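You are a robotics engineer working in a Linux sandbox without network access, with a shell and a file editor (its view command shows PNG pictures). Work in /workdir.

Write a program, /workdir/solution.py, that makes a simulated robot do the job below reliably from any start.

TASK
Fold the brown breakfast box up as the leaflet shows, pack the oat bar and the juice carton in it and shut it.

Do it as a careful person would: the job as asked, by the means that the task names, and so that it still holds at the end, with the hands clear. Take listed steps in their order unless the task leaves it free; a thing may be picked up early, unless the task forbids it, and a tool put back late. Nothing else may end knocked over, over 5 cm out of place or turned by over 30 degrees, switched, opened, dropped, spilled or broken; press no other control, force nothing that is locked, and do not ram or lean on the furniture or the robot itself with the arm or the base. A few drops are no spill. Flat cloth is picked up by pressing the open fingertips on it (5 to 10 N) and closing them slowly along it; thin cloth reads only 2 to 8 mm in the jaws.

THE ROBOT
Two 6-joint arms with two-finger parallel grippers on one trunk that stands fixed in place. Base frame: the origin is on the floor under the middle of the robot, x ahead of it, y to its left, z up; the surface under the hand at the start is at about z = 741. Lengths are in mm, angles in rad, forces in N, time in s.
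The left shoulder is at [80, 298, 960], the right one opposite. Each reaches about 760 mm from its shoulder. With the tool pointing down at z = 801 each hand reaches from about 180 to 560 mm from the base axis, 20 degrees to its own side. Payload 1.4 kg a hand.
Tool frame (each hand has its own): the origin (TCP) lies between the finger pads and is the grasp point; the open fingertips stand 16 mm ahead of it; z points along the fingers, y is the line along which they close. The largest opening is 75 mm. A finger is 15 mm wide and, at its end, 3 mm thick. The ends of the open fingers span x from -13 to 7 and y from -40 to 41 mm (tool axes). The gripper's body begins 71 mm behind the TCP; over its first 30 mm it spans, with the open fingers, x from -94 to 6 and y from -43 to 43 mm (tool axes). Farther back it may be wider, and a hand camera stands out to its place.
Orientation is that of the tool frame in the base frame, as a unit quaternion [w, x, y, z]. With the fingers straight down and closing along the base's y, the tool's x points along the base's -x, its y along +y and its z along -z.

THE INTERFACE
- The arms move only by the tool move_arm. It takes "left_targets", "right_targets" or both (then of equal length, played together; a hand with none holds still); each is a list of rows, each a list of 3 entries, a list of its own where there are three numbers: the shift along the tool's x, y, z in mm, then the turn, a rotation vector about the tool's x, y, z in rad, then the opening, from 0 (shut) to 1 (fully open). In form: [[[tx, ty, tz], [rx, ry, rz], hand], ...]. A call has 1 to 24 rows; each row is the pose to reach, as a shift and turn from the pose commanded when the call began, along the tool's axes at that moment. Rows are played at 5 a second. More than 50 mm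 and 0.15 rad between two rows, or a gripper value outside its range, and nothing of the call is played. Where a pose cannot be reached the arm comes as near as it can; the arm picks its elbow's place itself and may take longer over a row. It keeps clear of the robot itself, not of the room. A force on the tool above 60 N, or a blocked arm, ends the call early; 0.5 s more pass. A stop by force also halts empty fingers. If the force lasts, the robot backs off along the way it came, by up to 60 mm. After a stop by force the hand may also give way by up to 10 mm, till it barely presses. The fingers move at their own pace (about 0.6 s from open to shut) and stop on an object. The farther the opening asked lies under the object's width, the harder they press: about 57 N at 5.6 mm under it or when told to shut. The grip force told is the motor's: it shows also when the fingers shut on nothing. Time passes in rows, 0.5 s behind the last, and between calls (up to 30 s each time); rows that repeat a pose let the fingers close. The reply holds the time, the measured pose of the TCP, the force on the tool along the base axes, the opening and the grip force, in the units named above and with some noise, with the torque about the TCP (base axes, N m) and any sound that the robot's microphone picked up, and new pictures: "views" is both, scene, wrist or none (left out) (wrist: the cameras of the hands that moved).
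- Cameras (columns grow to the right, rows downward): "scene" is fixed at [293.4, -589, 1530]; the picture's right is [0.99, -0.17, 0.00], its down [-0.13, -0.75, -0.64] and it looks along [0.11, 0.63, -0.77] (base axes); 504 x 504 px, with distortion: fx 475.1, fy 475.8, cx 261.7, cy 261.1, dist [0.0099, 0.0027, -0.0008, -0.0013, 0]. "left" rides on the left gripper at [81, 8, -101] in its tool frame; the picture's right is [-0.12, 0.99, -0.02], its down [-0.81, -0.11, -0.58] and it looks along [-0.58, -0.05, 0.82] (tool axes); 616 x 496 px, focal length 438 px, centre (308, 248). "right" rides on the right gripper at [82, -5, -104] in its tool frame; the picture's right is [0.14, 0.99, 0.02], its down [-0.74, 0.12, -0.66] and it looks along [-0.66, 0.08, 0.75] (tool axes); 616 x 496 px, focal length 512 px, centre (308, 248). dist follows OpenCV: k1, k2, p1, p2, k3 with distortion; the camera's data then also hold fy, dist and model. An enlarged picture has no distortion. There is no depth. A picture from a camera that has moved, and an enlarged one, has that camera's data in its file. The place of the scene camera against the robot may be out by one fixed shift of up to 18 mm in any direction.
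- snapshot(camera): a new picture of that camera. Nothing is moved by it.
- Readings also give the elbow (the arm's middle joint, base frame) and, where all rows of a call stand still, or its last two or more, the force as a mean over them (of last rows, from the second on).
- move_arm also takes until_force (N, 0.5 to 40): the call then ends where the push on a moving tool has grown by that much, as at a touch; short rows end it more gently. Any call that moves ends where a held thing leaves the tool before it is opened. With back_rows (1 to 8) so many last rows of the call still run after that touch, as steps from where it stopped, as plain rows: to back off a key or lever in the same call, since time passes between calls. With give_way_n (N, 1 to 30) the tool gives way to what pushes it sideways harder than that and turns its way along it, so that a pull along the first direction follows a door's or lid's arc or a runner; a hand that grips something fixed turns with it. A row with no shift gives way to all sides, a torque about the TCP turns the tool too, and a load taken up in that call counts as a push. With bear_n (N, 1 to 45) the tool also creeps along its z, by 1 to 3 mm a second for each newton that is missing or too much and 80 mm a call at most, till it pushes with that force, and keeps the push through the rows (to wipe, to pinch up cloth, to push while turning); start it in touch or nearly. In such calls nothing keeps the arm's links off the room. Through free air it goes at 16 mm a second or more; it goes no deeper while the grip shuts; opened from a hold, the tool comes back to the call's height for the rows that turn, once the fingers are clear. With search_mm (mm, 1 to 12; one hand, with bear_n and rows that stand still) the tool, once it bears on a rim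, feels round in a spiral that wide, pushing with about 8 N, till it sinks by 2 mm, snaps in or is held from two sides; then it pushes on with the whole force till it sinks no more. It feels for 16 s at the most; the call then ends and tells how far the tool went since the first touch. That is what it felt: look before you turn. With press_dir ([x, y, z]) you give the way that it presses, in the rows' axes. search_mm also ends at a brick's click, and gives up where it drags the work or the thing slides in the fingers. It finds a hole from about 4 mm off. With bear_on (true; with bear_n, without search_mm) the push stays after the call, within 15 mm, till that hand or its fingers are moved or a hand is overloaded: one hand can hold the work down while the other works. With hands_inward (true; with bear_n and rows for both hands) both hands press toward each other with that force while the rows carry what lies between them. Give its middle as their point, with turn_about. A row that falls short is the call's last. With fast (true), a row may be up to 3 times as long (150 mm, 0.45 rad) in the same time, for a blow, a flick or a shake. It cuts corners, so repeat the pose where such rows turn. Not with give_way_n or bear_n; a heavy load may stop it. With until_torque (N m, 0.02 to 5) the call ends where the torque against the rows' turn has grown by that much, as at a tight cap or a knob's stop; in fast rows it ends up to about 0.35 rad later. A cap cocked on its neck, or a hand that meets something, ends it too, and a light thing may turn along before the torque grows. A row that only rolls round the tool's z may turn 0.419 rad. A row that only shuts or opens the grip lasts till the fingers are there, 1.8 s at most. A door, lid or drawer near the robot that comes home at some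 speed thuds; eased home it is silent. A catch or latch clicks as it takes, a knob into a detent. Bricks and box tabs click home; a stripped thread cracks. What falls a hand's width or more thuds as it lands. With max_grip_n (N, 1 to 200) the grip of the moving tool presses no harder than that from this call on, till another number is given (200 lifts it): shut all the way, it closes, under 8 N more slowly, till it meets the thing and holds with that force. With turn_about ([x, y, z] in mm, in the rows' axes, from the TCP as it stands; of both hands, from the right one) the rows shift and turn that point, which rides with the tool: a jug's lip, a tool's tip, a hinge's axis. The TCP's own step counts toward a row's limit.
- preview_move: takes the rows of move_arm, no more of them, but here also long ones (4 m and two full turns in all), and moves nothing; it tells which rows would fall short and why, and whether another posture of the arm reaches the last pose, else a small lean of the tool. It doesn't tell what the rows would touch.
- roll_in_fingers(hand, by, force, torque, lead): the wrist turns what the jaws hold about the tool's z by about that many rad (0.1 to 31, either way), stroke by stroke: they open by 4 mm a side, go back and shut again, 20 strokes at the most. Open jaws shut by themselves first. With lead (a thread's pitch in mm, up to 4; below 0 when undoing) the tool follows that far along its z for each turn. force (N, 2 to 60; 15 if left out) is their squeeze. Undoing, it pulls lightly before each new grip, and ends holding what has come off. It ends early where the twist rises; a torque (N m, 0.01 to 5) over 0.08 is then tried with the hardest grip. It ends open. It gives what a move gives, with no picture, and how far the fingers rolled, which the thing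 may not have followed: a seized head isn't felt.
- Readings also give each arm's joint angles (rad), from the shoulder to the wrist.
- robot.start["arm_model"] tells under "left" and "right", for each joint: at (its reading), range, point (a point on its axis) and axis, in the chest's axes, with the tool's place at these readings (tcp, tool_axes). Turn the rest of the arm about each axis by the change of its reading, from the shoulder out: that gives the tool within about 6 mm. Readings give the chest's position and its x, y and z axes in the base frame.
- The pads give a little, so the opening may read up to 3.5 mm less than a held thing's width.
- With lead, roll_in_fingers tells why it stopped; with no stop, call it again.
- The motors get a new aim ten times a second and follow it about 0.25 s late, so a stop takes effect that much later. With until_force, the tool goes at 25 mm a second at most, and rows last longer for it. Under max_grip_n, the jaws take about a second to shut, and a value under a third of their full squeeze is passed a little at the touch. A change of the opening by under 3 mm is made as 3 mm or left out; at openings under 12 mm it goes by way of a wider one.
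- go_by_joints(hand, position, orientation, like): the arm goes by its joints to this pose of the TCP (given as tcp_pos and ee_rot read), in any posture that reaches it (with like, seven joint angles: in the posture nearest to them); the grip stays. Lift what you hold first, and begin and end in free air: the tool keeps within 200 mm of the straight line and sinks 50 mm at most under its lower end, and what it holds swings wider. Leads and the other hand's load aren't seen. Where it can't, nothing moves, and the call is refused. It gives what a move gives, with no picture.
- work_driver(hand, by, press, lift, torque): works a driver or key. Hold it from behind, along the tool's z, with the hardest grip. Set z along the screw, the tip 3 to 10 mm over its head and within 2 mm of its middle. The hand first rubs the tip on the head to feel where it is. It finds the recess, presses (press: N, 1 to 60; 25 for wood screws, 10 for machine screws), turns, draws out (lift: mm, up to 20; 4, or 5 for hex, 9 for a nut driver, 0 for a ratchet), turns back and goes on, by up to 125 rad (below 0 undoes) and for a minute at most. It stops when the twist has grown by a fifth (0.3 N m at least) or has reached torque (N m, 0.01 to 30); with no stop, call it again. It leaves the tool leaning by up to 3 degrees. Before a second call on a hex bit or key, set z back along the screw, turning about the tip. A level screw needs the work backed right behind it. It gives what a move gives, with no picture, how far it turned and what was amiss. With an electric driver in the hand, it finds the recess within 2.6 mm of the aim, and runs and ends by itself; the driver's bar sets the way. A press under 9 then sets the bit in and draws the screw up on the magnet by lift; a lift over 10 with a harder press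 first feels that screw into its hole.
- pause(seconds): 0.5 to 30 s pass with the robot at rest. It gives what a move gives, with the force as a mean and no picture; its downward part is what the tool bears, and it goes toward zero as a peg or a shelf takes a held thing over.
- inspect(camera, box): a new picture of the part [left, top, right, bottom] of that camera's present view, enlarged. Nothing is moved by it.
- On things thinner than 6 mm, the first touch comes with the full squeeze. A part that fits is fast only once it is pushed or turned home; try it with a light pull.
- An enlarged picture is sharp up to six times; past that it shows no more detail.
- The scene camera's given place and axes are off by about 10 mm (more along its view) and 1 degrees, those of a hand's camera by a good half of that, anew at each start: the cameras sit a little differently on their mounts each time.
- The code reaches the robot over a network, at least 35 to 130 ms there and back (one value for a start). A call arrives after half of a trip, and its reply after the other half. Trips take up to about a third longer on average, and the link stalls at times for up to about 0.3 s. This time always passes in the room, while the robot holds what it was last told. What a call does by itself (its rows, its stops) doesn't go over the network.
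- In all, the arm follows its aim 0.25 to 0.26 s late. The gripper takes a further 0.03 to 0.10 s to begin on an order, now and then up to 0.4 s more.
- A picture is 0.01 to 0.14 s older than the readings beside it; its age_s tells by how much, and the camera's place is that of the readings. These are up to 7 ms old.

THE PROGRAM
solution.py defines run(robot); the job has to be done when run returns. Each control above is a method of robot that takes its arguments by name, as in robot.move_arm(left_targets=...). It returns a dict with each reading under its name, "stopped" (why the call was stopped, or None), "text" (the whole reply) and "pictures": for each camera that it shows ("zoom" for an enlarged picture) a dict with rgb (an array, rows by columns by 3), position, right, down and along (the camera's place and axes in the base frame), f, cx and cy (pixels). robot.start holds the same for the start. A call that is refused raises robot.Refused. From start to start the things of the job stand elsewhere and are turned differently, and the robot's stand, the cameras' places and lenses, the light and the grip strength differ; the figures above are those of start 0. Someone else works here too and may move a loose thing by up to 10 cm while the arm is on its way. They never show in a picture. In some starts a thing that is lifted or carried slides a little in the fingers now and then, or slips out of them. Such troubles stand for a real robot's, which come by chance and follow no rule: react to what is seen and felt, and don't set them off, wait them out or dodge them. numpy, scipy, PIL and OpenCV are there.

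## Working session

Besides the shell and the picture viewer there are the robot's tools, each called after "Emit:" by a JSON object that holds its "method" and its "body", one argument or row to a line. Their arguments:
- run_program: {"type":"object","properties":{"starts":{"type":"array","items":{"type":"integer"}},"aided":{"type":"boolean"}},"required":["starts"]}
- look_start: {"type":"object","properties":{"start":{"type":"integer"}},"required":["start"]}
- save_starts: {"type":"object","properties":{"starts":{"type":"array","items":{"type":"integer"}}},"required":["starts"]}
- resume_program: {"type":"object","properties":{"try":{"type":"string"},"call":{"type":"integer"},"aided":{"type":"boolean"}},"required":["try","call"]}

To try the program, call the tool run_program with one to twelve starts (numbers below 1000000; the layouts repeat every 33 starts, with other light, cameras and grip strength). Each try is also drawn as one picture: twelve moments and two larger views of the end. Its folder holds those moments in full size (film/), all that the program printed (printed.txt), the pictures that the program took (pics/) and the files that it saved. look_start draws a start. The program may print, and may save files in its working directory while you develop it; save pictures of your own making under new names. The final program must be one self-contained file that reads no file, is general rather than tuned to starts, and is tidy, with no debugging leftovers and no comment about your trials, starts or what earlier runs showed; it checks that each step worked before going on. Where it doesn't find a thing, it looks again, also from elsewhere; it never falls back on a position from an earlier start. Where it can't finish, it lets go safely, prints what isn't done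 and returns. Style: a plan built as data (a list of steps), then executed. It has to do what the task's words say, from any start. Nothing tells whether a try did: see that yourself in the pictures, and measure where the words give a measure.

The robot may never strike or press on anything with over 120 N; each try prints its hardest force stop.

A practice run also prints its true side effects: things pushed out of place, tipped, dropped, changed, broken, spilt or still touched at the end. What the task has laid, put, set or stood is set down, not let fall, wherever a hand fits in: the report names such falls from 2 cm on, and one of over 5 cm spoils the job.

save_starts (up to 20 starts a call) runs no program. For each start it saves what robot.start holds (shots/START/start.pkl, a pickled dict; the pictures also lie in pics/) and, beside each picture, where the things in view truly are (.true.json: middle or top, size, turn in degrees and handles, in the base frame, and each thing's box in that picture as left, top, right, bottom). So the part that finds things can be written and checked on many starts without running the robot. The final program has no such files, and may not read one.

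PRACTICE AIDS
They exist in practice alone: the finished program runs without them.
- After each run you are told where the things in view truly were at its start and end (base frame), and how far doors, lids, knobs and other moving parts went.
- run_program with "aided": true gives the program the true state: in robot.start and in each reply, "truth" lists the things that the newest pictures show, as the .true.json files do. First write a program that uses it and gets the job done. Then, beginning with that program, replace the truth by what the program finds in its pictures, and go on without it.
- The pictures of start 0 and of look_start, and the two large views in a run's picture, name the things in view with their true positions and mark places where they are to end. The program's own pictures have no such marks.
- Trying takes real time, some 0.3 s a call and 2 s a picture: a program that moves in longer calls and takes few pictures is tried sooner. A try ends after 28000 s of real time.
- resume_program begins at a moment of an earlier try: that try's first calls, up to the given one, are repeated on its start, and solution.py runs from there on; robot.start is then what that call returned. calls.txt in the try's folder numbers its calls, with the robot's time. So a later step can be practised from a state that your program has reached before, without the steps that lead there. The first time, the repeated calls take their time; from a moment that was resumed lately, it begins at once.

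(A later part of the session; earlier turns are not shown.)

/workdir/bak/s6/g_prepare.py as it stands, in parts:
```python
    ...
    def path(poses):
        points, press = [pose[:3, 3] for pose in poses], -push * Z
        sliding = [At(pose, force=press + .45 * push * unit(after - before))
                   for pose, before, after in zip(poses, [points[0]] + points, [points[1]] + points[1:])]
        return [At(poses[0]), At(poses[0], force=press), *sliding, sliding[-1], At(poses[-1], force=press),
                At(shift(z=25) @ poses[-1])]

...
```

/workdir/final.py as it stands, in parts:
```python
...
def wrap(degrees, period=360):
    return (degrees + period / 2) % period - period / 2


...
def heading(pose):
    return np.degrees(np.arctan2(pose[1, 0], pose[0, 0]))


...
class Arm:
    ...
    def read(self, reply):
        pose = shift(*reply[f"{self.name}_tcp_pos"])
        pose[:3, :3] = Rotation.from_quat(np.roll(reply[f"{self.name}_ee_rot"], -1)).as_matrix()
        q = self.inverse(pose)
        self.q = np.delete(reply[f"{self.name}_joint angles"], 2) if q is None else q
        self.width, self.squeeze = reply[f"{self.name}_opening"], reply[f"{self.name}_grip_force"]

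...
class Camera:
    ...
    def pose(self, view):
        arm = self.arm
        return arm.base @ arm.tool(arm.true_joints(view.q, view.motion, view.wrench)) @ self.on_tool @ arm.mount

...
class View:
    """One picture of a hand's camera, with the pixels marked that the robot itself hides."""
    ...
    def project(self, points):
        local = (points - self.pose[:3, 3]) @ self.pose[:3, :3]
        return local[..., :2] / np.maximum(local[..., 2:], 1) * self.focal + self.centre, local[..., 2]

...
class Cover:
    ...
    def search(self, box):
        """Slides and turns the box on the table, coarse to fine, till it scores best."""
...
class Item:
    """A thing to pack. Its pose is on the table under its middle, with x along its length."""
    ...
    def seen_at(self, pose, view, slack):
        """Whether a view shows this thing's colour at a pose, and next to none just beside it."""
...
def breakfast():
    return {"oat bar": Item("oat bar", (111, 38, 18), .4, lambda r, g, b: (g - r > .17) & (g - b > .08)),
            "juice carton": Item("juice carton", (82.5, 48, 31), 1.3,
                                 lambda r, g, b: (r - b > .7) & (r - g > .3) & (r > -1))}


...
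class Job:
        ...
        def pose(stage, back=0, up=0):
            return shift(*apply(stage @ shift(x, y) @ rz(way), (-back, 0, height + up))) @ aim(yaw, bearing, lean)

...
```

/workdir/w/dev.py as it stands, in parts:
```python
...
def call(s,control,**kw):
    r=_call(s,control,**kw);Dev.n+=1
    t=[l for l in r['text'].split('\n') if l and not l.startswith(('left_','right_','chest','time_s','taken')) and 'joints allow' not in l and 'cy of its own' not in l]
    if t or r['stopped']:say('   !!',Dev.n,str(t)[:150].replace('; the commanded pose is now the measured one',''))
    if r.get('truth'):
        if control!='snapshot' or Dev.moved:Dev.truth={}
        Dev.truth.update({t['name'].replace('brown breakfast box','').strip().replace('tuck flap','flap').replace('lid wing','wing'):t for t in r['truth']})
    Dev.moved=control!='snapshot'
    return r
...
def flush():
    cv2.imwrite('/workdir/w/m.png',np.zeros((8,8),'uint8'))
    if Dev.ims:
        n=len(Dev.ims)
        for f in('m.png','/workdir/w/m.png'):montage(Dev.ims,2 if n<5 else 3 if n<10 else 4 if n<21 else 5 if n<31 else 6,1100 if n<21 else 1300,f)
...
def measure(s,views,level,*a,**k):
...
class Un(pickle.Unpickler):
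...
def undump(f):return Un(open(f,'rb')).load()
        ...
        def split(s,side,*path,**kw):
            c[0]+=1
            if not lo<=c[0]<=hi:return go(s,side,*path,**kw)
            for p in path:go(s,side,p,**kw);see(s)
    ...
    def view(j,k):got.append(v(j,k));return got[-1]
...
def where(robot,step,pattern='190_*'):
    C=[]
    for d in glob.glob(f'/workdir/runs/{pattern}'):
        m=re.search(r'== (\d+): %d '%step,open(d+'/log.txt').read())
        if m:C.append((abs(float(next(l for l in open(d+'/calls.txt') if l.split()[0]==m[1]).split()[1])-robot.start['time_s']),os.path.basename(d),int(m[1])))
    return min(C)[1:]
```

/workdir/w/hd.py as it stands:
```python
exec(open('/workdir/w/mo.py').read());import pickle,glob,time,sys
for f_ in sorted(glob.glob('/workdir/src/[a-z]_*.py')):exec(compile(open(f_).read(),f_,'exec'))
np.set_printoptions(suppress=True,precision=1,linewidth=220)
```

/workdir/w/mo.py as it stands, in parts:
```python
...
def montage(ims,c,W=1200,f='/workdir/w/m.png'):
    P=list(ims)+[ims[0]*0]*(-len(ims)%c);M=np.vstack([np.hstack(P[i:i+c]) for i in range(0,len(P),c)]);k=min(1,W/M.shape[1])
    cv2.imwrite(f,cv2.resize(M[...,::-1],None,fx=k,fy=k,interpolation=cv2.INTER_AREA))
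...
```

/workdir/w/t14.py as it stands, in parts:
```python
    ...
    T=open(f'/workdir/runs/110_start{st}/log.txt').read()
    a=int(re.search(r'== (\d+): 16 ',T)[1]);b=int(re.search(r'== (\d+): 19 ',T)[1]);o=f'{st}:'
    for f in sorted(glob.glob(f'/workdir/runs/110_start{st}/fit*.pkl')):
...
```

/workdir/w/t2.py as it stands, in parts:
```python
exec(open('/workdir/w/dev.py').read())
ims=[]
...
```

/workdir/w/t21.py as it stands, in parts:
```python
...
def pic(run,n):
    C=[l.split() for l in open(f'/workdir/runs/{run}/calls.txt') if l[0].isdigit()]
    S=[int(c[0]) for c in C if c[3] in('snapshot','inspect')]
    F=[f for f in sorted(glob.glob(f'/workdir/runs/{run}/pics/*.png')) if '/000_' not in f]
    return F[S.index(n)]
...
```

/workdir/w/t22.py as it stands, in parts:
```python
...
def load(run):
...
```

```bash
cd /workdir && cat > w/im.py <<'E'
exec(open('/workdir/w/dev.py').read());import json
def cases(pattern):
    for d in sorted(sum((glob.glob(f'/workdir/runs/{p}') for p in pattern),[])):
        t=re.sub(' +',' ',open(d+'/log.txt').read());st=re.search(r'== (\d+): 1 ',t)
        if not st:continue
        job=undump(f'{d}/state_{st[1]}.pkl')[0]
        F=[f for f in sorted(glob.glob(d+'/pics/*.png'),key=lambda f:int(os.path.basename(f).split('_')[0])) if not os.path.basename(f).startswith('000')]
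        C=[int(l.split()[0]) for l in open(d+'/calls.txt') if 'snapshot' in l]
        if len(F)!=len(C):continue
        for m in re.finditer(r' i (\d+) (oat bar|juice carton) (\S+) \[(.*?)\] (\S+) \[(.*?)\] ERR \[(.*?)\] (\S+) true size \[(.*?)\]',t):
            n=int(m[1]);k=max(i for i,c in enumerate(C) if c<=n);V=[]
            for f in F[k-1:k+1]:
                side=1 if 'right' in f else -1;p=json.load(open(f[:-3]+'json'));p['rgb']=cv2.imread(f)[...,::-1];job.arms[side].width=75;job.arms[side].motion=np.zeros(6)
                V.append(View(job.cameras[side],p,job.arms[-side]))
            num=lambda s:np.array(s.replace(',',' ').split(),float)
            yield os.path.basename(d).replace('start','')+f':{n}',m[2],V,job.level,num(m[4])-num(m[7])[:2],float(m[5])-float(m[8]),np.sort(num(m[9]))[::-1]
def newmask(self, view, label=True):
    red, green, blue = cv2.split(np.log(view.raw / view.camera.white))
    shown = ~view.hidden & (view.raw.max(-1) > 25)
    coloured = self.colour(red, green, blue) & shown
    cream = (cv2.blur(green - blue, (5, 5)) > .05) & (red - blue < .25) & (green > -.25) & shown
    tone = cv2.GaussianBlur(red + green, (0, 0), 1) / 2
    even = cv2.morphologyEx(tone, cv2.MORPH_GRADIENT, np.ones((5, 5))) < EDGE
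    _, areas = cv2.connectedComponents((even & shown).astype("uint8"), connectivity=4)
    plain = np.bincount(areas.ravel(), ~cream.ravel()) > PLAIN
    cream &= ~(plain[areas] & even)
    cream = cv2.morphologyEx(cream.astype("uint8"), cv2.MORPH_OPEN, np.ones((5, 5)))
    _, patches = cv2.connectedComponents(cv2.dilate(cream, np.ones((7, 7))))
    return cream & np.isin(patches, patches[coloured]) | coloured
EDGE,PLAIN=.06,15000
E
cat > w/t3.py <<'E'
exec(open('/workdir/w/im.py').read())
old=Item.mask;ims=[];R=[];seen={}
for tag,name,V,level,xy,h,size in cases(sys.argv[1:]):
    key=(tag.split(':')[0],name,tuple((xy/15).round()))
    if key in seen or name[0]=='o' and len(R)%3:continue
    seen[key]=1;o=[]
    for f in(old,newmask):
        Item.mask=f;it=breakfast()[name];e=it.measure(V,level)
        o.append([e,*([99]*5 if it.pose is None else [norm(it.pose[:2,3]-xy),wrap(heading(it.pose)-h,180),*(it.size-size)])])
    o=np.array(o);R.append(o)
    if abs(o[0]-o[1]).max()>1.5 or o[1,0]>1.5 or o[1,1]>4:
        print(tag,name[0],*o.round(1))
        for v in V:
            a,b=old(it,v),newmask(it,v)
            if (a!=b).sum()>150 and len(ims)<20:
                im=v.raw.clip(0,255).astype('uint8');im[(a>0)&(b==0)]=(0,0,255);cv2.drawContours(im,cv2.findContours(b,0,1)[0],-1,(255,0,255));u,w=v.project(np.array([*xy,level+15]))[0].astype(int).clip(130,366)
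                im=im[w-130:w+130,u-130:u+130].copy();cv2.putText(im,tag,(2,16),0,.6,(0,0,0),2);ims.append(cv2.resize(im,(616,496)))
R=np.array(R);print(len(R),np.median(R,0),np.percentile(abs(R),95,axis=0))
if ims:montage(ims,5,1100,'/workdir/w/m.png')
E
time python w/t3.py '195_*' '190_*'
```

```text
190_58:147 j [ 1.8  8.1  2.9 11.   6.6  0.3] [ 0.8  2.2  0.4  0.6  0.6 -1.7]
190_59:152 j [  4.2  14.1 -83.2  13.1   7.6   5.1] [  4.2  14.1 -83.2  13.1   7.6   5.1]
195_60:151 j [ 0.7  4.2  0.2 -0.3 -0.6 -0.1] [ 0.7  4.2  0.2 -0.3 -0.6 -0.1]
195_65:112 j [ 3.   6.9 -3.2  4.   1.5  4.6] [ 1.   1.4 -1.7  0.2 -0.7  2.7]
195_86:644 j [ 9.   3.1 -2.2 -4.7 -2.5 -0.1] [ 9.   3.1 -2.2 -4.7 -2.5 -0.1]
67 [[ 0.6  1.4 -0.  -1.9 -0.9 -0.1]
 [ 0.6  1.4 -0.  -1.9 -0.9 -0.2]] [[1.7 3.9 2.  3.9 2.6 1.9]
 [1.1 3.  1.6 3.5 2.5 1.9]]
real	0m33.349s
user	0m32.094s
sys	0m0.797s
```

View /workdir/w/m.png

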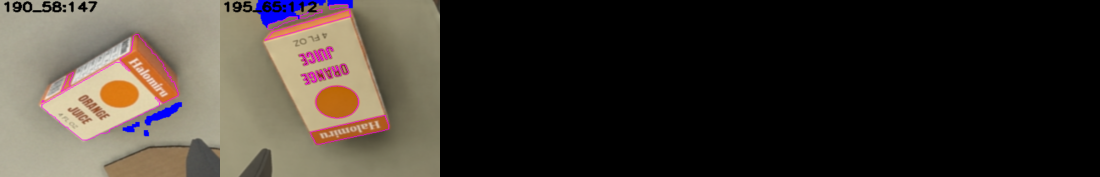

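```bash
cd /workdir && python w/t3.py '163_*' '174_*' 2>&1 | tail; RUN=195_start86 w/lg '== .*: 19 ' | sed -E 's/ f\[[^]]*\]//g' | awk '{k=$2" "$3" "$4" "$5; if(k==p && $2~/^[rl]$/){printf " %s %s",$(NF-1)~/^w/?$(NF-1):"",$NF}else{printf "\n%s",$0}; p=k}' | cut -c1-230 | head -90
```

```text
163_76:179 o [ 0.5  7.5  0.1 -1.1 -1.   0.9] [ 0.5  7.5  0.1 -1.1 -1.   0.9]
163_80:163 j [ 0.6  4.7  0.4 -0.9 -0.6 -0.2] [ 0.6  4.7  0.4 -0.9 -0.6 -0.2]
163_81:155 j [ 1.1  8.2  0.6 -0.1  0.  -1.1] [ 1.1  8.2  0.6 -0.1  0.  -1.1]
174_109:181 o [ 0.5  4.4  0.2 -3.  -1.7  0.8] [ 0.5  4.4  0.2 -3.  -1.7  0.8]
73 [[ 0.6  1.6  0.2 -1.4 -1.1 -0.4]
 [ 0.6  1.6  0.2 -1.4 -1.1 -0.4]] [[0.7 4.  1.  3.3 1.9 1.7]
 [0.8 4.  1.  3.3 1.9 1.7]]

195_start86
== 581: 19 pack the juice carton
583 l [-105 -5 35] e[-6.6 -1.2 -0.9] w29.8  w8.6
585 r [104 -14 35] e[1.3 1.2 0.1] w29.6
586 r [439 -211 837] e[3.8 2. 2.5] w29.6
590 l [-105 -5 35] e[4.8 -2.4 -1.3] w21.6  w8.7  w8.7
 # 598 0.88/564 moved [1. -3. 0.] -1.7 ERR [0.2 0.2 0. ] -0.2
 i 602 juice carton 0.5 [576.1 -336.1] -4 [85.4 49.7 31.2] ERR [0.4 -0.2 0.1] -0 true size [51.0, 88.0, 31.0]
 seen_at 604 juice carton True
605 r [-1 0 18] e[-3.1 -0.4 -1.7] w74.7
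608 r [323 306 17] e[-0.5 2.5 1.7] w52.7  w58.7  w54.7  w51.7  w57.8  w53.7 w51.1 g3.1  w57.2  w53.2 w50.9 g4.6
619 r [251 -15 48] e[-3.6 1.6 2.8] w50.2
RETRY 619 the juice carton has slipped ['pack:59', 'carry:26']
620 r [247 -13 51] e[0.5 0.1 -0.2] w64.2
621 r [314 -143 839] e[3.1 2.3 0.9] w64.2
622 l [-106 -4 36] e[0.2 0. 0.1] w8.7
624 l [-106 -5 35] e[-0.5 0.5 0.9] w21.7  w8.7  w8.7
 # 631 0.85/440 moved [-1. 1.1 0. ] 0.7 ERR [-0.2 0.3 0.1] -0.3
633 l [-105 -5 35] e[-0.2 0.2 0. ] w21.7  w8.7  w8.7
 # 639 0.87/564 moved [0. -1.5 -0.1] -0.8 ERR [-0.2 0.4 -0.1] -0.1
 i 644 juice carton 9.0 [519.7 -294.4] 11 [83. 48.3 30.9] ERR [1.5 2.1 -0.1] -1 true size [51.0, 88.0, 31.0]
 i 650 juice carton 1.3 [519.9 -297.3] 12 [84.9 49.4 31.1] ERR [1.7 -0.8 0. ] 0 true size [51.0, 88.0, 31.0]
 seen_at 652 juice carton True
653 r [-1 0 18] e[-3.2 -0.4 -0.6] w75.0
656 r [319 232 17] e[-0.1 -0.8 0.6] w57.0  w63.0  w59.0  w56.0  w62.0  w58.0  w55.0  w61.0  w57.0  w54.0  w60.0  w56.0  w53.0  w59.0  w55.0  w52.0  w58.0  w54.0 w51.3 g1.7  w57.3  w53.4 w51.0 g4.0
678 r [584 -335 767] e[7.1 -1.1 6.5] w50.3
679 r [584 -335 749] e[-2.6 -0. -1. ] w50.3
680 r [324 307 16] e[0.6 -1.2 -1. ] w75.0
681 r [572 -334 798] e[2.2 -0.1 1.7] w75.0
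 i 685 juice carton 1.1 [517.4 -297.4] 11 [85.5 49.7 31.2] ERR [1.2 0.1 0.1] -1 true size [51.0, 88.0, 31.0]
 seen_at 687 juice carton True
688 r [-1 0 18] e[-2.7 -0.1 -1.7] w75.0
691 r [320 230 17] e[-1.2 0.6 0.5] w57.0  w63.0  w59.0  w56.0  w62.0  w58.0  w55.0  w61.0  w57.0  w54.0  w60.0  w56.0  w53.1  w59.1  w55.1  w52.1  w58.1  w54.1 w51.4 g1.5  w57.4  w53.4 w51.1 g4.1
713 r [584 -335 767] e[8.2 -2.3 6.5] w50.4
714 r [584 -335 749] e[-4.7 -0.5 -2.1] w50.4
715 r [324 307 16] e[3.2 -5.5 -5.8] w75.0
716 r [572 -334 798] e[2.8 -1.1 1.8] w75.0
 i 720 juice carton 1.1 [512.5 -296.3] 10 [85.5 49.7 31.2] ERR [0.3 0.2 0.1] -1 true size [51.0, 88.0, 31.0]
 seen_at 722 juice carton True
723 r [-1 0 18] e[-3.3 1.1 -0.6] w75.0
726 r [321 225 17] e[-0.5 0.7 0.1] w57.1  w63.1  w59.1  w56.1  w62.1  w58.1  w55.1  w61.0  w57.1  w54.1  w60.1  w56.1  w53.1  w59.1  w55.1  w52.1  w58.1  w54.1 w51.4 g2.2  w57.4  w53.4 w51.1 g4.0
748 r [584 -335 767] e[5.2 -1. 5.8] w50.4
749 r [584 -335 749] e[-0.6 -0.7 0.2] w50.4
750 r [324 307 16] e[0.9 -1.6 -2.4] w75.0
751 r [572 -334 798] e[2.2 -0.5 1.1] w75.0
 i 755 juice carton 0.9 [508.1 -297.2] 9 [85.6 49.8 31.3] ERR [0.9 0.4 0.1] -1 true size [51.0, 88.0, 31.0]
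 seen_at 757 juice carton True
758 r [-1 0 18] e[-4.1 0.7 -0. ] w75.0
761 r [324 222 17] e[0.9 -2.9 -3.2] w55.8  w62.1  w58.2  w55.2  w61.2  w57.2  w54.3  w60.3  w56.3  w53.4  w59.3  w55.3  w52.2  w58.3  w54.3  w51.6  w57.6  w53.6 w51.1 g4.0
780 r [584 -335 767] e[5.5 -1.2 6.5] w50.6
781 r [584 -335 749] e[-1.7 -0.9 0.4] w50.6
782 r [324 307 16] e[2.2 -1.3 -3.8] w74.6
783 r [572 -334 798] e[1.8 -1.4 1.3] w74.6
 i 787 juice carton 1.1 [511.3 -297.5] 8 [85.3 49.6 31.2] ERR [1.1 0. 0.1] -0 true size [51.0, 88.0, 31.0]
 seen_at 789 juice carton True
790 r [-1 0 18] e[-3.3 0.3 -1.4] w74.6
793 r [323 225 17] e[-0.1 -0.5 -2.2] w56.8  w62.8  w58.9  w55.8  w61.8  w57.8  w54.8  w60.8  w56.8  w53.8  w59.8  w55.8  w52.8  w58.9  w54.8  w51.8  w57.8  w53.8 w51.1 g3.0  w57.2  w53.2 w51.0 g4.2
815 r [584 -335 767] e[5.8 -1.2 5.6] w50.2
816 r [584 -335 749] e[-2.6 -0.7 -1.8] w50.2
817 r [324 307 16] e[1.7 -0.9 -1.6] w75.0
818 r [572 -334 798] e[1.1 -1.2 1.1] w75.0
 i 822 juice carton 1.0 [513.3 -297.7] 6 [85.4 49.7 31.2] ERR [1. -0.2 0.1] -0 true size [51.0, 88.0, 31.0]
 seen_at 824 juice carton True
825 r [-1 0 18] e[-3. -0. -1.2] w75.0
828 r [322 227 17] e[0. 0.8 -0.5] w57.0  w63.0  w59.0  w56.0  w62.0  w58.0  w55.0  w61.0  w57.0  w54.0  w60.0  w56.0  w53.0  w59.0  w55.0  w52.0  w58.0  w54.0 w51.3 g2.0  w57.3  w53.4 w51.0 g4.5
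850 r [584 -335 767] e[5. 0.5 6.5] w50.3
851 r [584 -335 749] e[-2. 0.5 -0.7] w50.3
852 r [324 307 16] e[0.9 -2.3 -3.3] w75.0
853 r [572 -334 798] e[1.7 0.1 1.9] w75.0
 i 857 juice carton 1.1 [511.5 -295.7] 5 [85.4 49.7 31.1] ERR [1.3 -0.1 0.1] 0 true size [51.0, 88.0, 31.0]
 seen_at 859 juice carton True
860 r [-1 0 18] e[-4.6 -0.2 -0.9] w75.0
863 r [321 224 17] e[1.7 -3.9 -1.2] w54.0  w60.0  w56.0  w53.0  w59.0  w55.0  w52.1  w58.1  w54.1 w51.3 g1.7  w57.3  w53.4 w51.0 g3.9
876 r [584 -335 767] e[4.8 -1.9 5.6] w50.3
877 r [584 -335 749] e[-3.3 -0.8 -1.3] w50.3
878 r [324 307 16] e[1.8 -1.7 -1.2] w75.0
879 r [572 -334 798] e[1.4 -1.1 0.8] w75.0
RETRY 879 the juice carton is still in the way ['pack:52', 'put_aside:190']
880 r [330 297 65] e[0.5 -1.8 1.5] w75.0
881 r [557 -334 856] e[2.5 -0.6 1.2] w75.0
882 l [-105 -4 35] e[-0.2 -0. -0.1] w8.6
884 l [-105 -5 35] e[0.6 -0.6 -0.6] w21.7  w8.7  w8.7
 # 892 0.83/427 moved [-1.5 0.3 0.1] -0.1 ERR [-0.3 0.2 0.1] -0.2
894 l [-105 -5 35] e[-1. 3.3 2.2] w21.7  w8.6  w8.6
 # 902 0.88/567 moved [-0.4 -1.1 -0. ] -0.7 ERR [-0.1 0.3 -0. ] -0.2
 i 906 juice carton 1.0 [513.7 -295.5] 5 [85.6 49.8 31.1] ERR [1.5 0. 0.1] -0 true size [51.0, 88.0, 31.0]
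 seen_at 908 juice carton True
909 r [-1 0 18] e[-2.7 0.3 -0.2] w75.0
912 r [320 225 16] e[1.1 0.1 1.5] w57.0  w63.0  w59.0  w56.0  w62.0  w58.0  w55.0  w61.0  w57.0  w54.0  w60.0  w56.0  w53.0  w59.0  w55.0  w52.1  w58.1  w54.1  w51.3  w57.3  w53.4 w51.0 g4.0
```

```bash
cd /workdir && cat src/j_pack.py; sed -n '145,205p' src/g_prepare.py; grep -n "^GENTLE" src/*.py; sed -n '/^def hold_side_wall/,/^def /p' src/i_sides.py
```

```text
# ----------------------------------------------------------------------------------- packing

def look_inside(job, side, item):
    """Finds the box anew. Gives the place in it where a thing shows, if it does."""
    def own_points(view):
        """The points of the thing's colour that are not part of another thing's print."""
        own = item.seen_in(job.box, view)
        others = np.vstack([other.seen_in(job.box, view) for other in job.items.values() if other is not item])
        return own[(norm(own[:, None] - others, axis=-1) > 12).all(1)]

    steep, views = job.views_of(side, (-40 * side, 0, 20), [(0, 0, 0, 240)]), job.views_of(side, (0, 0, 20))
    job.refit(views)
    points = max(map(own_points, steep + views), key=len)
    return shift(*(points.min(0) + points.max(0)) / 2, THICK) if len(points) > 24 else None


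def carry(job, side, item, low, high):
    """Takes a gripped thing along two legs of a way in the box frame. Where the arm is stopped, it brings it back."""
    arm, way = job.arms[side], low + high
    try:
        for leg in (low, high):
            job.go(side, *[At(pose, force=item.weight * Z) for pose in leg], speed=70, laden=True)
            if not holds(job, side, item):
                raise Trouble(f"the {item.name} has slipped")
    except Trouble:
        if holds(job, side, item):
            arm.halt()
            nearest = np.argmin([apart(arm.goal, job.box.pose @ pose)[0] for pose in way])
            job.go(side, *way[nearest::-1], speed=50)
        raise
    finally:
        item.pose = job.stand_at(*arm.goal[:2, 3], heading(arm.goal))


def pack(job, name, y, roll):
    """Lays a thing lengthwise in the box, at its own hand's end, while the other hand holds the box.

    The thing goes in rolled toward the front by `roll`, which keeps the hand off the open lid.
    """
    def at(x, y, z, roll=0):
        return shift(side * x, y, z + item.size[1] / 2 * abs(sin(roll))) @ rx(roll) @ rz(90 - 90 * side - flip) @ grip

    item = job.items[name]
    side = side_of(job, item)
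    arm = job.arms[side]
    hold_side_wall(job, -side, 450, 90 * side, -90 - 25 * side)
    if apart(item.pose, job.box.pose)[0] < 220 and (place := look_inside(job, side, item)) is not None:
        item.pose = job.box.pose @ place
        return
    put_aside(job, name)
    flip = 180 * (cos(heading(item.pose) - job.bearing(side, item.pose[:3, 3])) < 0)
    grip, x = grip_pose(item, flip, 20), min(86 - item.size[0] / 2, 36)
    if not take(job, item, grip):
        raise Trouble(f"the {name} was not taken")

    start = inv(job.box.pose) @ arm.goal
    carry(job, side, item, [start, shift(z=18) @ start, at(270, 50, 20), at(250, -15, 30)],
          [at(190, -15, 90, roll), *[at(x, 0, 90, roll)] * 2, at(x, 0, 70, roll), at(x, y, 20, roll)])
    job.rig.settle(arm)
    job.go(side, at(x, y, THICK, roll), speed=30)
    job.go(side, At(opening=arm.width + 9), dwell=3)
    job.go(side, shift(z=20) @ arm.goal @ shift(z=-70), frame=BASE, speed=60, max_grip_n=200)
    if look_inside(job, side, item) is None:
        raise Trouble(f"the {name} does not show in the box")


def push_back(job, name):
    """Pushes a packed thing to the back wall, to make room before it."""
    def at(y, z):
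        return shift(x, y, z) @ rx(np.interp(y, (-20, 25), (0, 12))) @ mirrored(side, aim(0, 0, 20))

    item, side = job.items[name], job.free_sides()[0]
    x, before = np.clip((inv(job.box.pose) @ item.pose)[:2, 3] - (0, 42), (-45, -52), (45, -20))
    job.reach(side, at(before, 90), 0)
    job.go(side, at(before, 10), speed=80)
    job.rig.settle(job.arms[side])
    job.go(side, At(at(60 - item.size[1], 10), force=.7 * Y), speed=50, dwell=3)
    job.go(side, at(-5, 12), at(-20, 90), speed=80)
    place = look_inside(job, side, item)
    if place is None or place[1, 3] < 25:
        raise Trouble(f"the {name} is not at the back wall")


def clear_walls(job, name):
    """Draws a packed thing off the front and side walls, if it lies where the flap or a wing has to go."""
    def on_top(point, off=0, push=0):
        return At(shift(*point, THICK + item.size[2] + 2 + off) @ rx(3) @ mirrored(side, aim(0, 0, 18)), 0, -push * Z)

    item, side = job.items[name], job.free_sides()[0]
    room = (91, 51) - item.size[:2] / 2
    for push in (3, 4, 5):
        place = item.middle_in(job.box, job.views_of(side, (70 * side, 0, 30)))
        if place is None or abs(place[0]) < room[0] and place[1] > -room[1]:
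            return
        goal = np.clip(place, 12 - room, room - 12)
        job.reach(side, on_top(place, 60).pose, 0)
        job.go(side, on_top(place, 8), speed=60)
        job.go(side, on_top(place), on_top(place, 0, push), on_top(goal, 0, push), speed=20, dwell=2)
        job.go(side, on_top(goal, 5), on_top(goal, 60), speed=60)

def is_aside(job, item):
    place = place_aside(job, side_of(job, item))
    return apart(place, item.pose)[0] < 25 and abs(wrap(heading(item.pose) - heading(place), 180)) < 25


def way_aside(job, item, side):
    """A grip, and the places and height by which it takes a thing aside or, failing that, nearer to hand.

    A thing that can only be gripped askew is not lifted, but slid.
    """
    arm, options = job.arms[side], []
    router = Router(arm, job.arms[-side], job.blocks()[1:2], FULL)
    for flip, lean, slant in itertools.product((0, 180), (-22, -10, 5, 15, 22, 28, 35), (0, 7, -7, 14, -14, 21, -21)):
        grip, handy = grip_pose(item, flip, lean, slant), job.stand_at(440, -300 * side, 180 - flip)
        distance, angle = apart(item.pose, handy)
        goals = [(40, blend(item.pose, handy, 1 / max(1, distance / 110, angle / 60)))]
        goals += [(0, place_aside(job, side) @ rz(-flip))] * (abs(slant) < 10)
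        for cost, goal in goals:
            places = [blend(item.pose, goal, share) for share in np.linspace(0, 1, 6)]
            postures = [arm.solve(place @ grip @ shift(z=-back)) for place in places for back in (0, 50)]
            if all(q is not None and q[2] > .45 for q in postures):
                room = router.gaps(np.array(postures)).min(0)
                cost += 2 * abs(slant) + abs(lean - 12) / 3 + max(0, 20 - room.min()) + max(0, 38 - room[0])
                options += [(cost, grip, places, 18 * (abs(slant) < 10))] * bool(room.min() > 0)
    if not options:
        raise Trouble(f"the {item.name} is out of reach")
    return min(options, key=lambda option: option[0])[1:]


def put_aside(job, name):
    """Moves a thing, just above the table, to where it is out of the way and easy to take."""
    item = job.items[name]
    for _ in range(7):
        find_item(job, item)
        side = side_of(job, item)
        if is_aside(job, item):
            return
        grip, places, lift = way_aside(job, item, side)
        if take(job, item, grip):
            carried = [At(place @ shift(z=lift) @ grip, force=(0, 0, item.weight * bool(lift))) for place in places]
            job.go(side, carried[0], *carried, frame=BASE, speed=80, laden=True)
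            job.go(side, places[-1] @ grip, frame=BASE, speed=30)
            job.let_go(side, FULL, 50)
            item.pose = places[-1]
    raise Trouble(f"the {name} is still in the way")


# Where a fingertip can move the blank: x, y, the way that it pushes, and how far off that way it can push.
TOP_SEATS = [(x, y, 0, 120) for y, row in ((-95, (-70, 0, 70)), (0, (-215, -140, 140, 215)), (100, (-70, 0, 70)),
                                           (205, (-120, 0, 120)), (290, (0,))) for x in row]
RIM_SEATS = [(side * x, y, 90 + side * (way - 90), spread) for side in NAMES for x, y, way, spread in (
    (70, -139, 90, 18), (171, -105, 180, 18), (171, -72, 135, 58), (232, -65, 92, 18), (254, 0, 180, 18),
    (232, 65, -92, 18), (171, 72, -135, 58), (137, 157, 137, 18), (161, 215, 180, 18), (96, 264, -145, 50),
    (50, 332, -90, 18))]


def look_at_blank(job):
    views = [job.view(side) for side in NAMES
             if job.face(side, apply(job.box.pose, (0, 40, 0)) - (0, 100 * side, 0), distance=320)]
    rough, _ = find_flat(views, job.box.pose, 140, range(-40, 41, 4))
src/g_prepare.py:15:GENTLE = 3.6  # the least grip on the things to pack
def hold_side_wall(job, side, x, y, angle, packed=False):
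    """Takes the box over by a finished side wall and sets it at a place."""
    grip = shift(105 * side, -5, 35) @ rx(39) @ aim(-90)
    if job.holder != side:
        job.reach(side, grip @ shift(z=-70), 30)
        job.go(side, grip)
        job.pinch(side)
        if job.holder:
            job.let_go(-side, 30, 90)
        job.holder, job.anchor = side, job.arms[side].goal
    job.rest(-side)
    place = job.stand_at(x, y, angle)
    if packed:  # things creep about in a box that is dragged
        job.go(side, *[At(pose @ shift(z=14) @ grip, None, 2.3 * Z, .25 * side * pose[:3, 1]) for pose in (job.box.pose, place)],
               frame=BASE, speed=40)
    job.box.pose, job.anchor = place, place @ grip
    job.reseat()
    job.look(-side, (-70 * side, 0, 30), {"back wall": 2})
```

```bash
cd /workdir && python - <<'E'
import re,glob,collections
for f in sorted(glob.glob('/workdir/runs/1[6-9]*/log.txt')):
    t=open(f).read();o=[]
    for m in re.finditer(r' i \d+ (oat|juice).*\n(?:.*seen_at.*\n)?((?:\d+ [rl] .*\n|.*!!.*\n){6,})',t):
        if m[1]=='oat':continue
        L=[l for l in m[2].split('\n') if l and '!!' not in l];k=[re.search(r'\[.*?\]',l)[0] for l in L];n=max(i for i in range(len(L)) if k[i]==k[1])
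        g=lambda l:(re.findall(r' g(\S+)',l) or ['0'])[0]
        if n+1<len(L):o.append('>'.join(g(l) for l in L[1:n+1] if ' g' in l)+'/'+g(L[n+1]))
    if o:print(f.split('/')[3].replace('start',''),*o[:4],end=' | ')
E
grep -l -i "crack\|crush\|dent" runs/*/log.txt runs/*/printed.txt 2>/dev/null | cut -d/ -f2 | paste -s
```

```text
162_75 4.0>4.8>2.2>4.2>4.1>2.5>3.9>3.6>3.9>4.4>4.7>4.7>2.8>3.6>3.6>3.9>4.9>2.2>3.1>4.7>2.1>4.0>4.7>5.4>4.8>2.8>4.3>4.6>2.2>3.8>4.2>4.5>5.2>4.5>4.6>4.8>2.8>4.0>4.0>3.9/0 3.0>1.6>3.0>1.8>3.3>1.7>3.3>2.2>3.4>3.2>3.5>4.2>2.4>4.0>1.9>3.6>3.0>1.5>3.2>1.1>1.3>1.2>1.2>1.1>1.2>1.2>1.1>1.1>1.2/0 4.3>3.8>4.6>2.0>4.0>4.4>3.9>3.8>1.7>3.5>1.5>3.3>2.0>4.2>2.1>2.9>4.2>4.0>3.8>1.7>2.8>4.4>1.1>2.5>4.1>1.8>3.7>3.9>4.3>3.9/0 | 163_100 1.7>3.4>3.7/4.3 1.7>3.3>4.6/4.7 2.2>3.7/4.0 | 163_101 2.6>3.8/4.2 2.7>3.6>5.4/5.4 | 163_102 3.7/3.2 3.2>4.8/4.6 | 163_103 1.2>3.1>4.1/3.9 2.9>4.3/3.8 | 163_75 1.7>2.8>4.3/4.4 1.6>3.4>4.5/4.8 | 163_76 2.8>3.6>4.3/4.6 1.2>2.6>3.9/4.1 | 163_78 1.8>5.0/4.7 1.6>4.8/4.9 | 163_79 3.5>5.1/4.7 3.8/3.7 | 163_80 2.6>4.0/3.7 3.1>4.0/3.1 | 163_81 1.7>3.2>4.8/4.6 1.7>3.5>4.8/4.6 | 163_83 1.8>4.5/4.9 3.8/4.1 | 163_99 4.5/3.9 3.7/4.1 | 174_104 3.4>5.0/4.2 1.9>3.8/3.9 | 174_105 2.9>4.2/4.6 2.5>1.7>3.8/4.2 1.9>3.7/3.5 | 174_106 1.3>2.8>3.9/3.7 1.6>2.9>3.7/3.8 | 174_107 3.4>5.2/4.9 3.2>4.8/5.0 | 174_109 2.6>4.5/5.0 2.8>4.3/4.8 | 174_110 1.8>3.7/3.8 2.2>3.5>4.9/4.4 | 174_115 1.1>3.1>4.8/4.3 1.2>3.1>4.4/4.6 | 174_116 1.6>3.5>4.6/4.1 2.1>3.1>4.4/4.5 | 174_117 1.2>1.7>3.2>3.5>4.7/4.3 2.5>3.7/2.9 | 174_118 1.1>3.8/3.0 1.6>3.1>4.2/3.7 | 174_133 1.5>2.7>4.3/3.8 2.3>3.1>4.5/4.1 1.3>2.3>4.1/3.8 | 174_135 3.9/3.6 3.0>5.4/5.1 | 178_133 1.1>2.6>3.8/4.0 | 183_31 3.3>5.1/5.5 | 186_20 3.4>5.0/4.7 | 190_111 1.4>4.3/3.8 1.7>3.9/4.3 | 190_112 3.1>3.9/3.6 | 190_149 2.6>4.8/4.3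 2.5>4.2/3.7 | 190_53 3.0>4.1/3.5 | 190_54 2.0>3.9/4.5 1.7>4.1/4.3 | 190_55 2.4>4.8/4.6 3.4>5.2/5.2 2.6>4.7/5.2 | 190_56 3.2>4.0/4.1 1.4>3.3>4.1/4.5 | 190_57 1.4>2.3>3.8/3.2 1.3>2.9>3.6>4.2/4.6 | 190_58 1.7>4.2/3.5 3.0>4.3/3.3 | 190_59 2.8>4.0/4.2 1.4>2.7>4.1/3.8 | 195_112 1.5>3.2>4.0/3.7 1.3>3.4>4.2/4.0 | 195_149 2.7>5.0/5.0 1.6>5.0/4.5 | 195_53 1.5>3.5>4.3/4.8 1.5>3.6>4.5/4.8 | 195_60 2.1>3.8/3.8 2.0>4.3/3.3 | 195_61 2.1>5.3/5.0 1.5>5.6/5.1 | 195_62 2.6>4.6/5.0 1.3>5.2/4.5 | 195_63 1.4>3.8/4.0 3.6>4.5/4.8 3.0>4.5/5.2 | 195_86 4.2/0 2.4>4.8/0 3.9/0 3.3>5.5/5.0 | 195_87 1.2>2.8>4.5/4.2 1.3>3.0>3.9/4.1 | 195_88 1.9>3.4>4.5/4.2 2.6>3.6>4.2/5.0 1.1>3.4>4.4/4.6 | 195_89 2.3>3.6>4.1/4.1 2.1>3.1>4.5/3.7 | 085_start0	085_start1	085_start3	110_start12	118_start37	126_start37	140_start75	140_start76	148_start75	150_start75	154_start75	126_start37	141_start75	144_start75	145_start75	146_start75	148_start75	153_start75	154_start75	155_start75	156_start75	157_start75	160_start75	161_start75
```

```bash
cd /workdir && for r in 156_start75 157_start75 160_start75 161_start75; do echo $r; grep -i -B5 -m1 "crack\|crush" runs/$r/log.txt | sed -E 's/ +/ /g; s/e\[[^]]*\] f\[[^]]*\]//' | cut -c1-150; done; grep -h -i "crack\|crush" runs/1[45]*/printed.txt | cut -c1-200 | head -5
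```

```text
156_start75
157_start75
160_start75
161_start75
6.2s 38.6 6.5CRACK
47.0: 46.9 0.4 | 46.3: 46.0 0.3 | 45.6: 46.0 0.0 | 44.9: 44.8 0.0CRACK
1 (45.2) 45.2 1.9|(45.4) 45.4 0.9|45.8 0.4|37.2 5.1CRACK
1 2.4 45.2 1.8|2.4 45.4 1.4|2.5 45.0 3.2|2.4 45.4 1.9|2.4 (45.6) 45.4 1.3|3.3 (40.5CRACK) 36.9 6.2
8 4 -2.5 44.8 4.4|44.6 4.9|45.0 2.3|40.7 18.2CRACKgrep: runs/156_start75/log.txt: No such file or directory
grep: runs/157_start75/log.txt: No such file or directory
grep: runs/160_start75/log.txt: No such file or directory
grep: runs/161_start75/log.txt: No such file or directory
```

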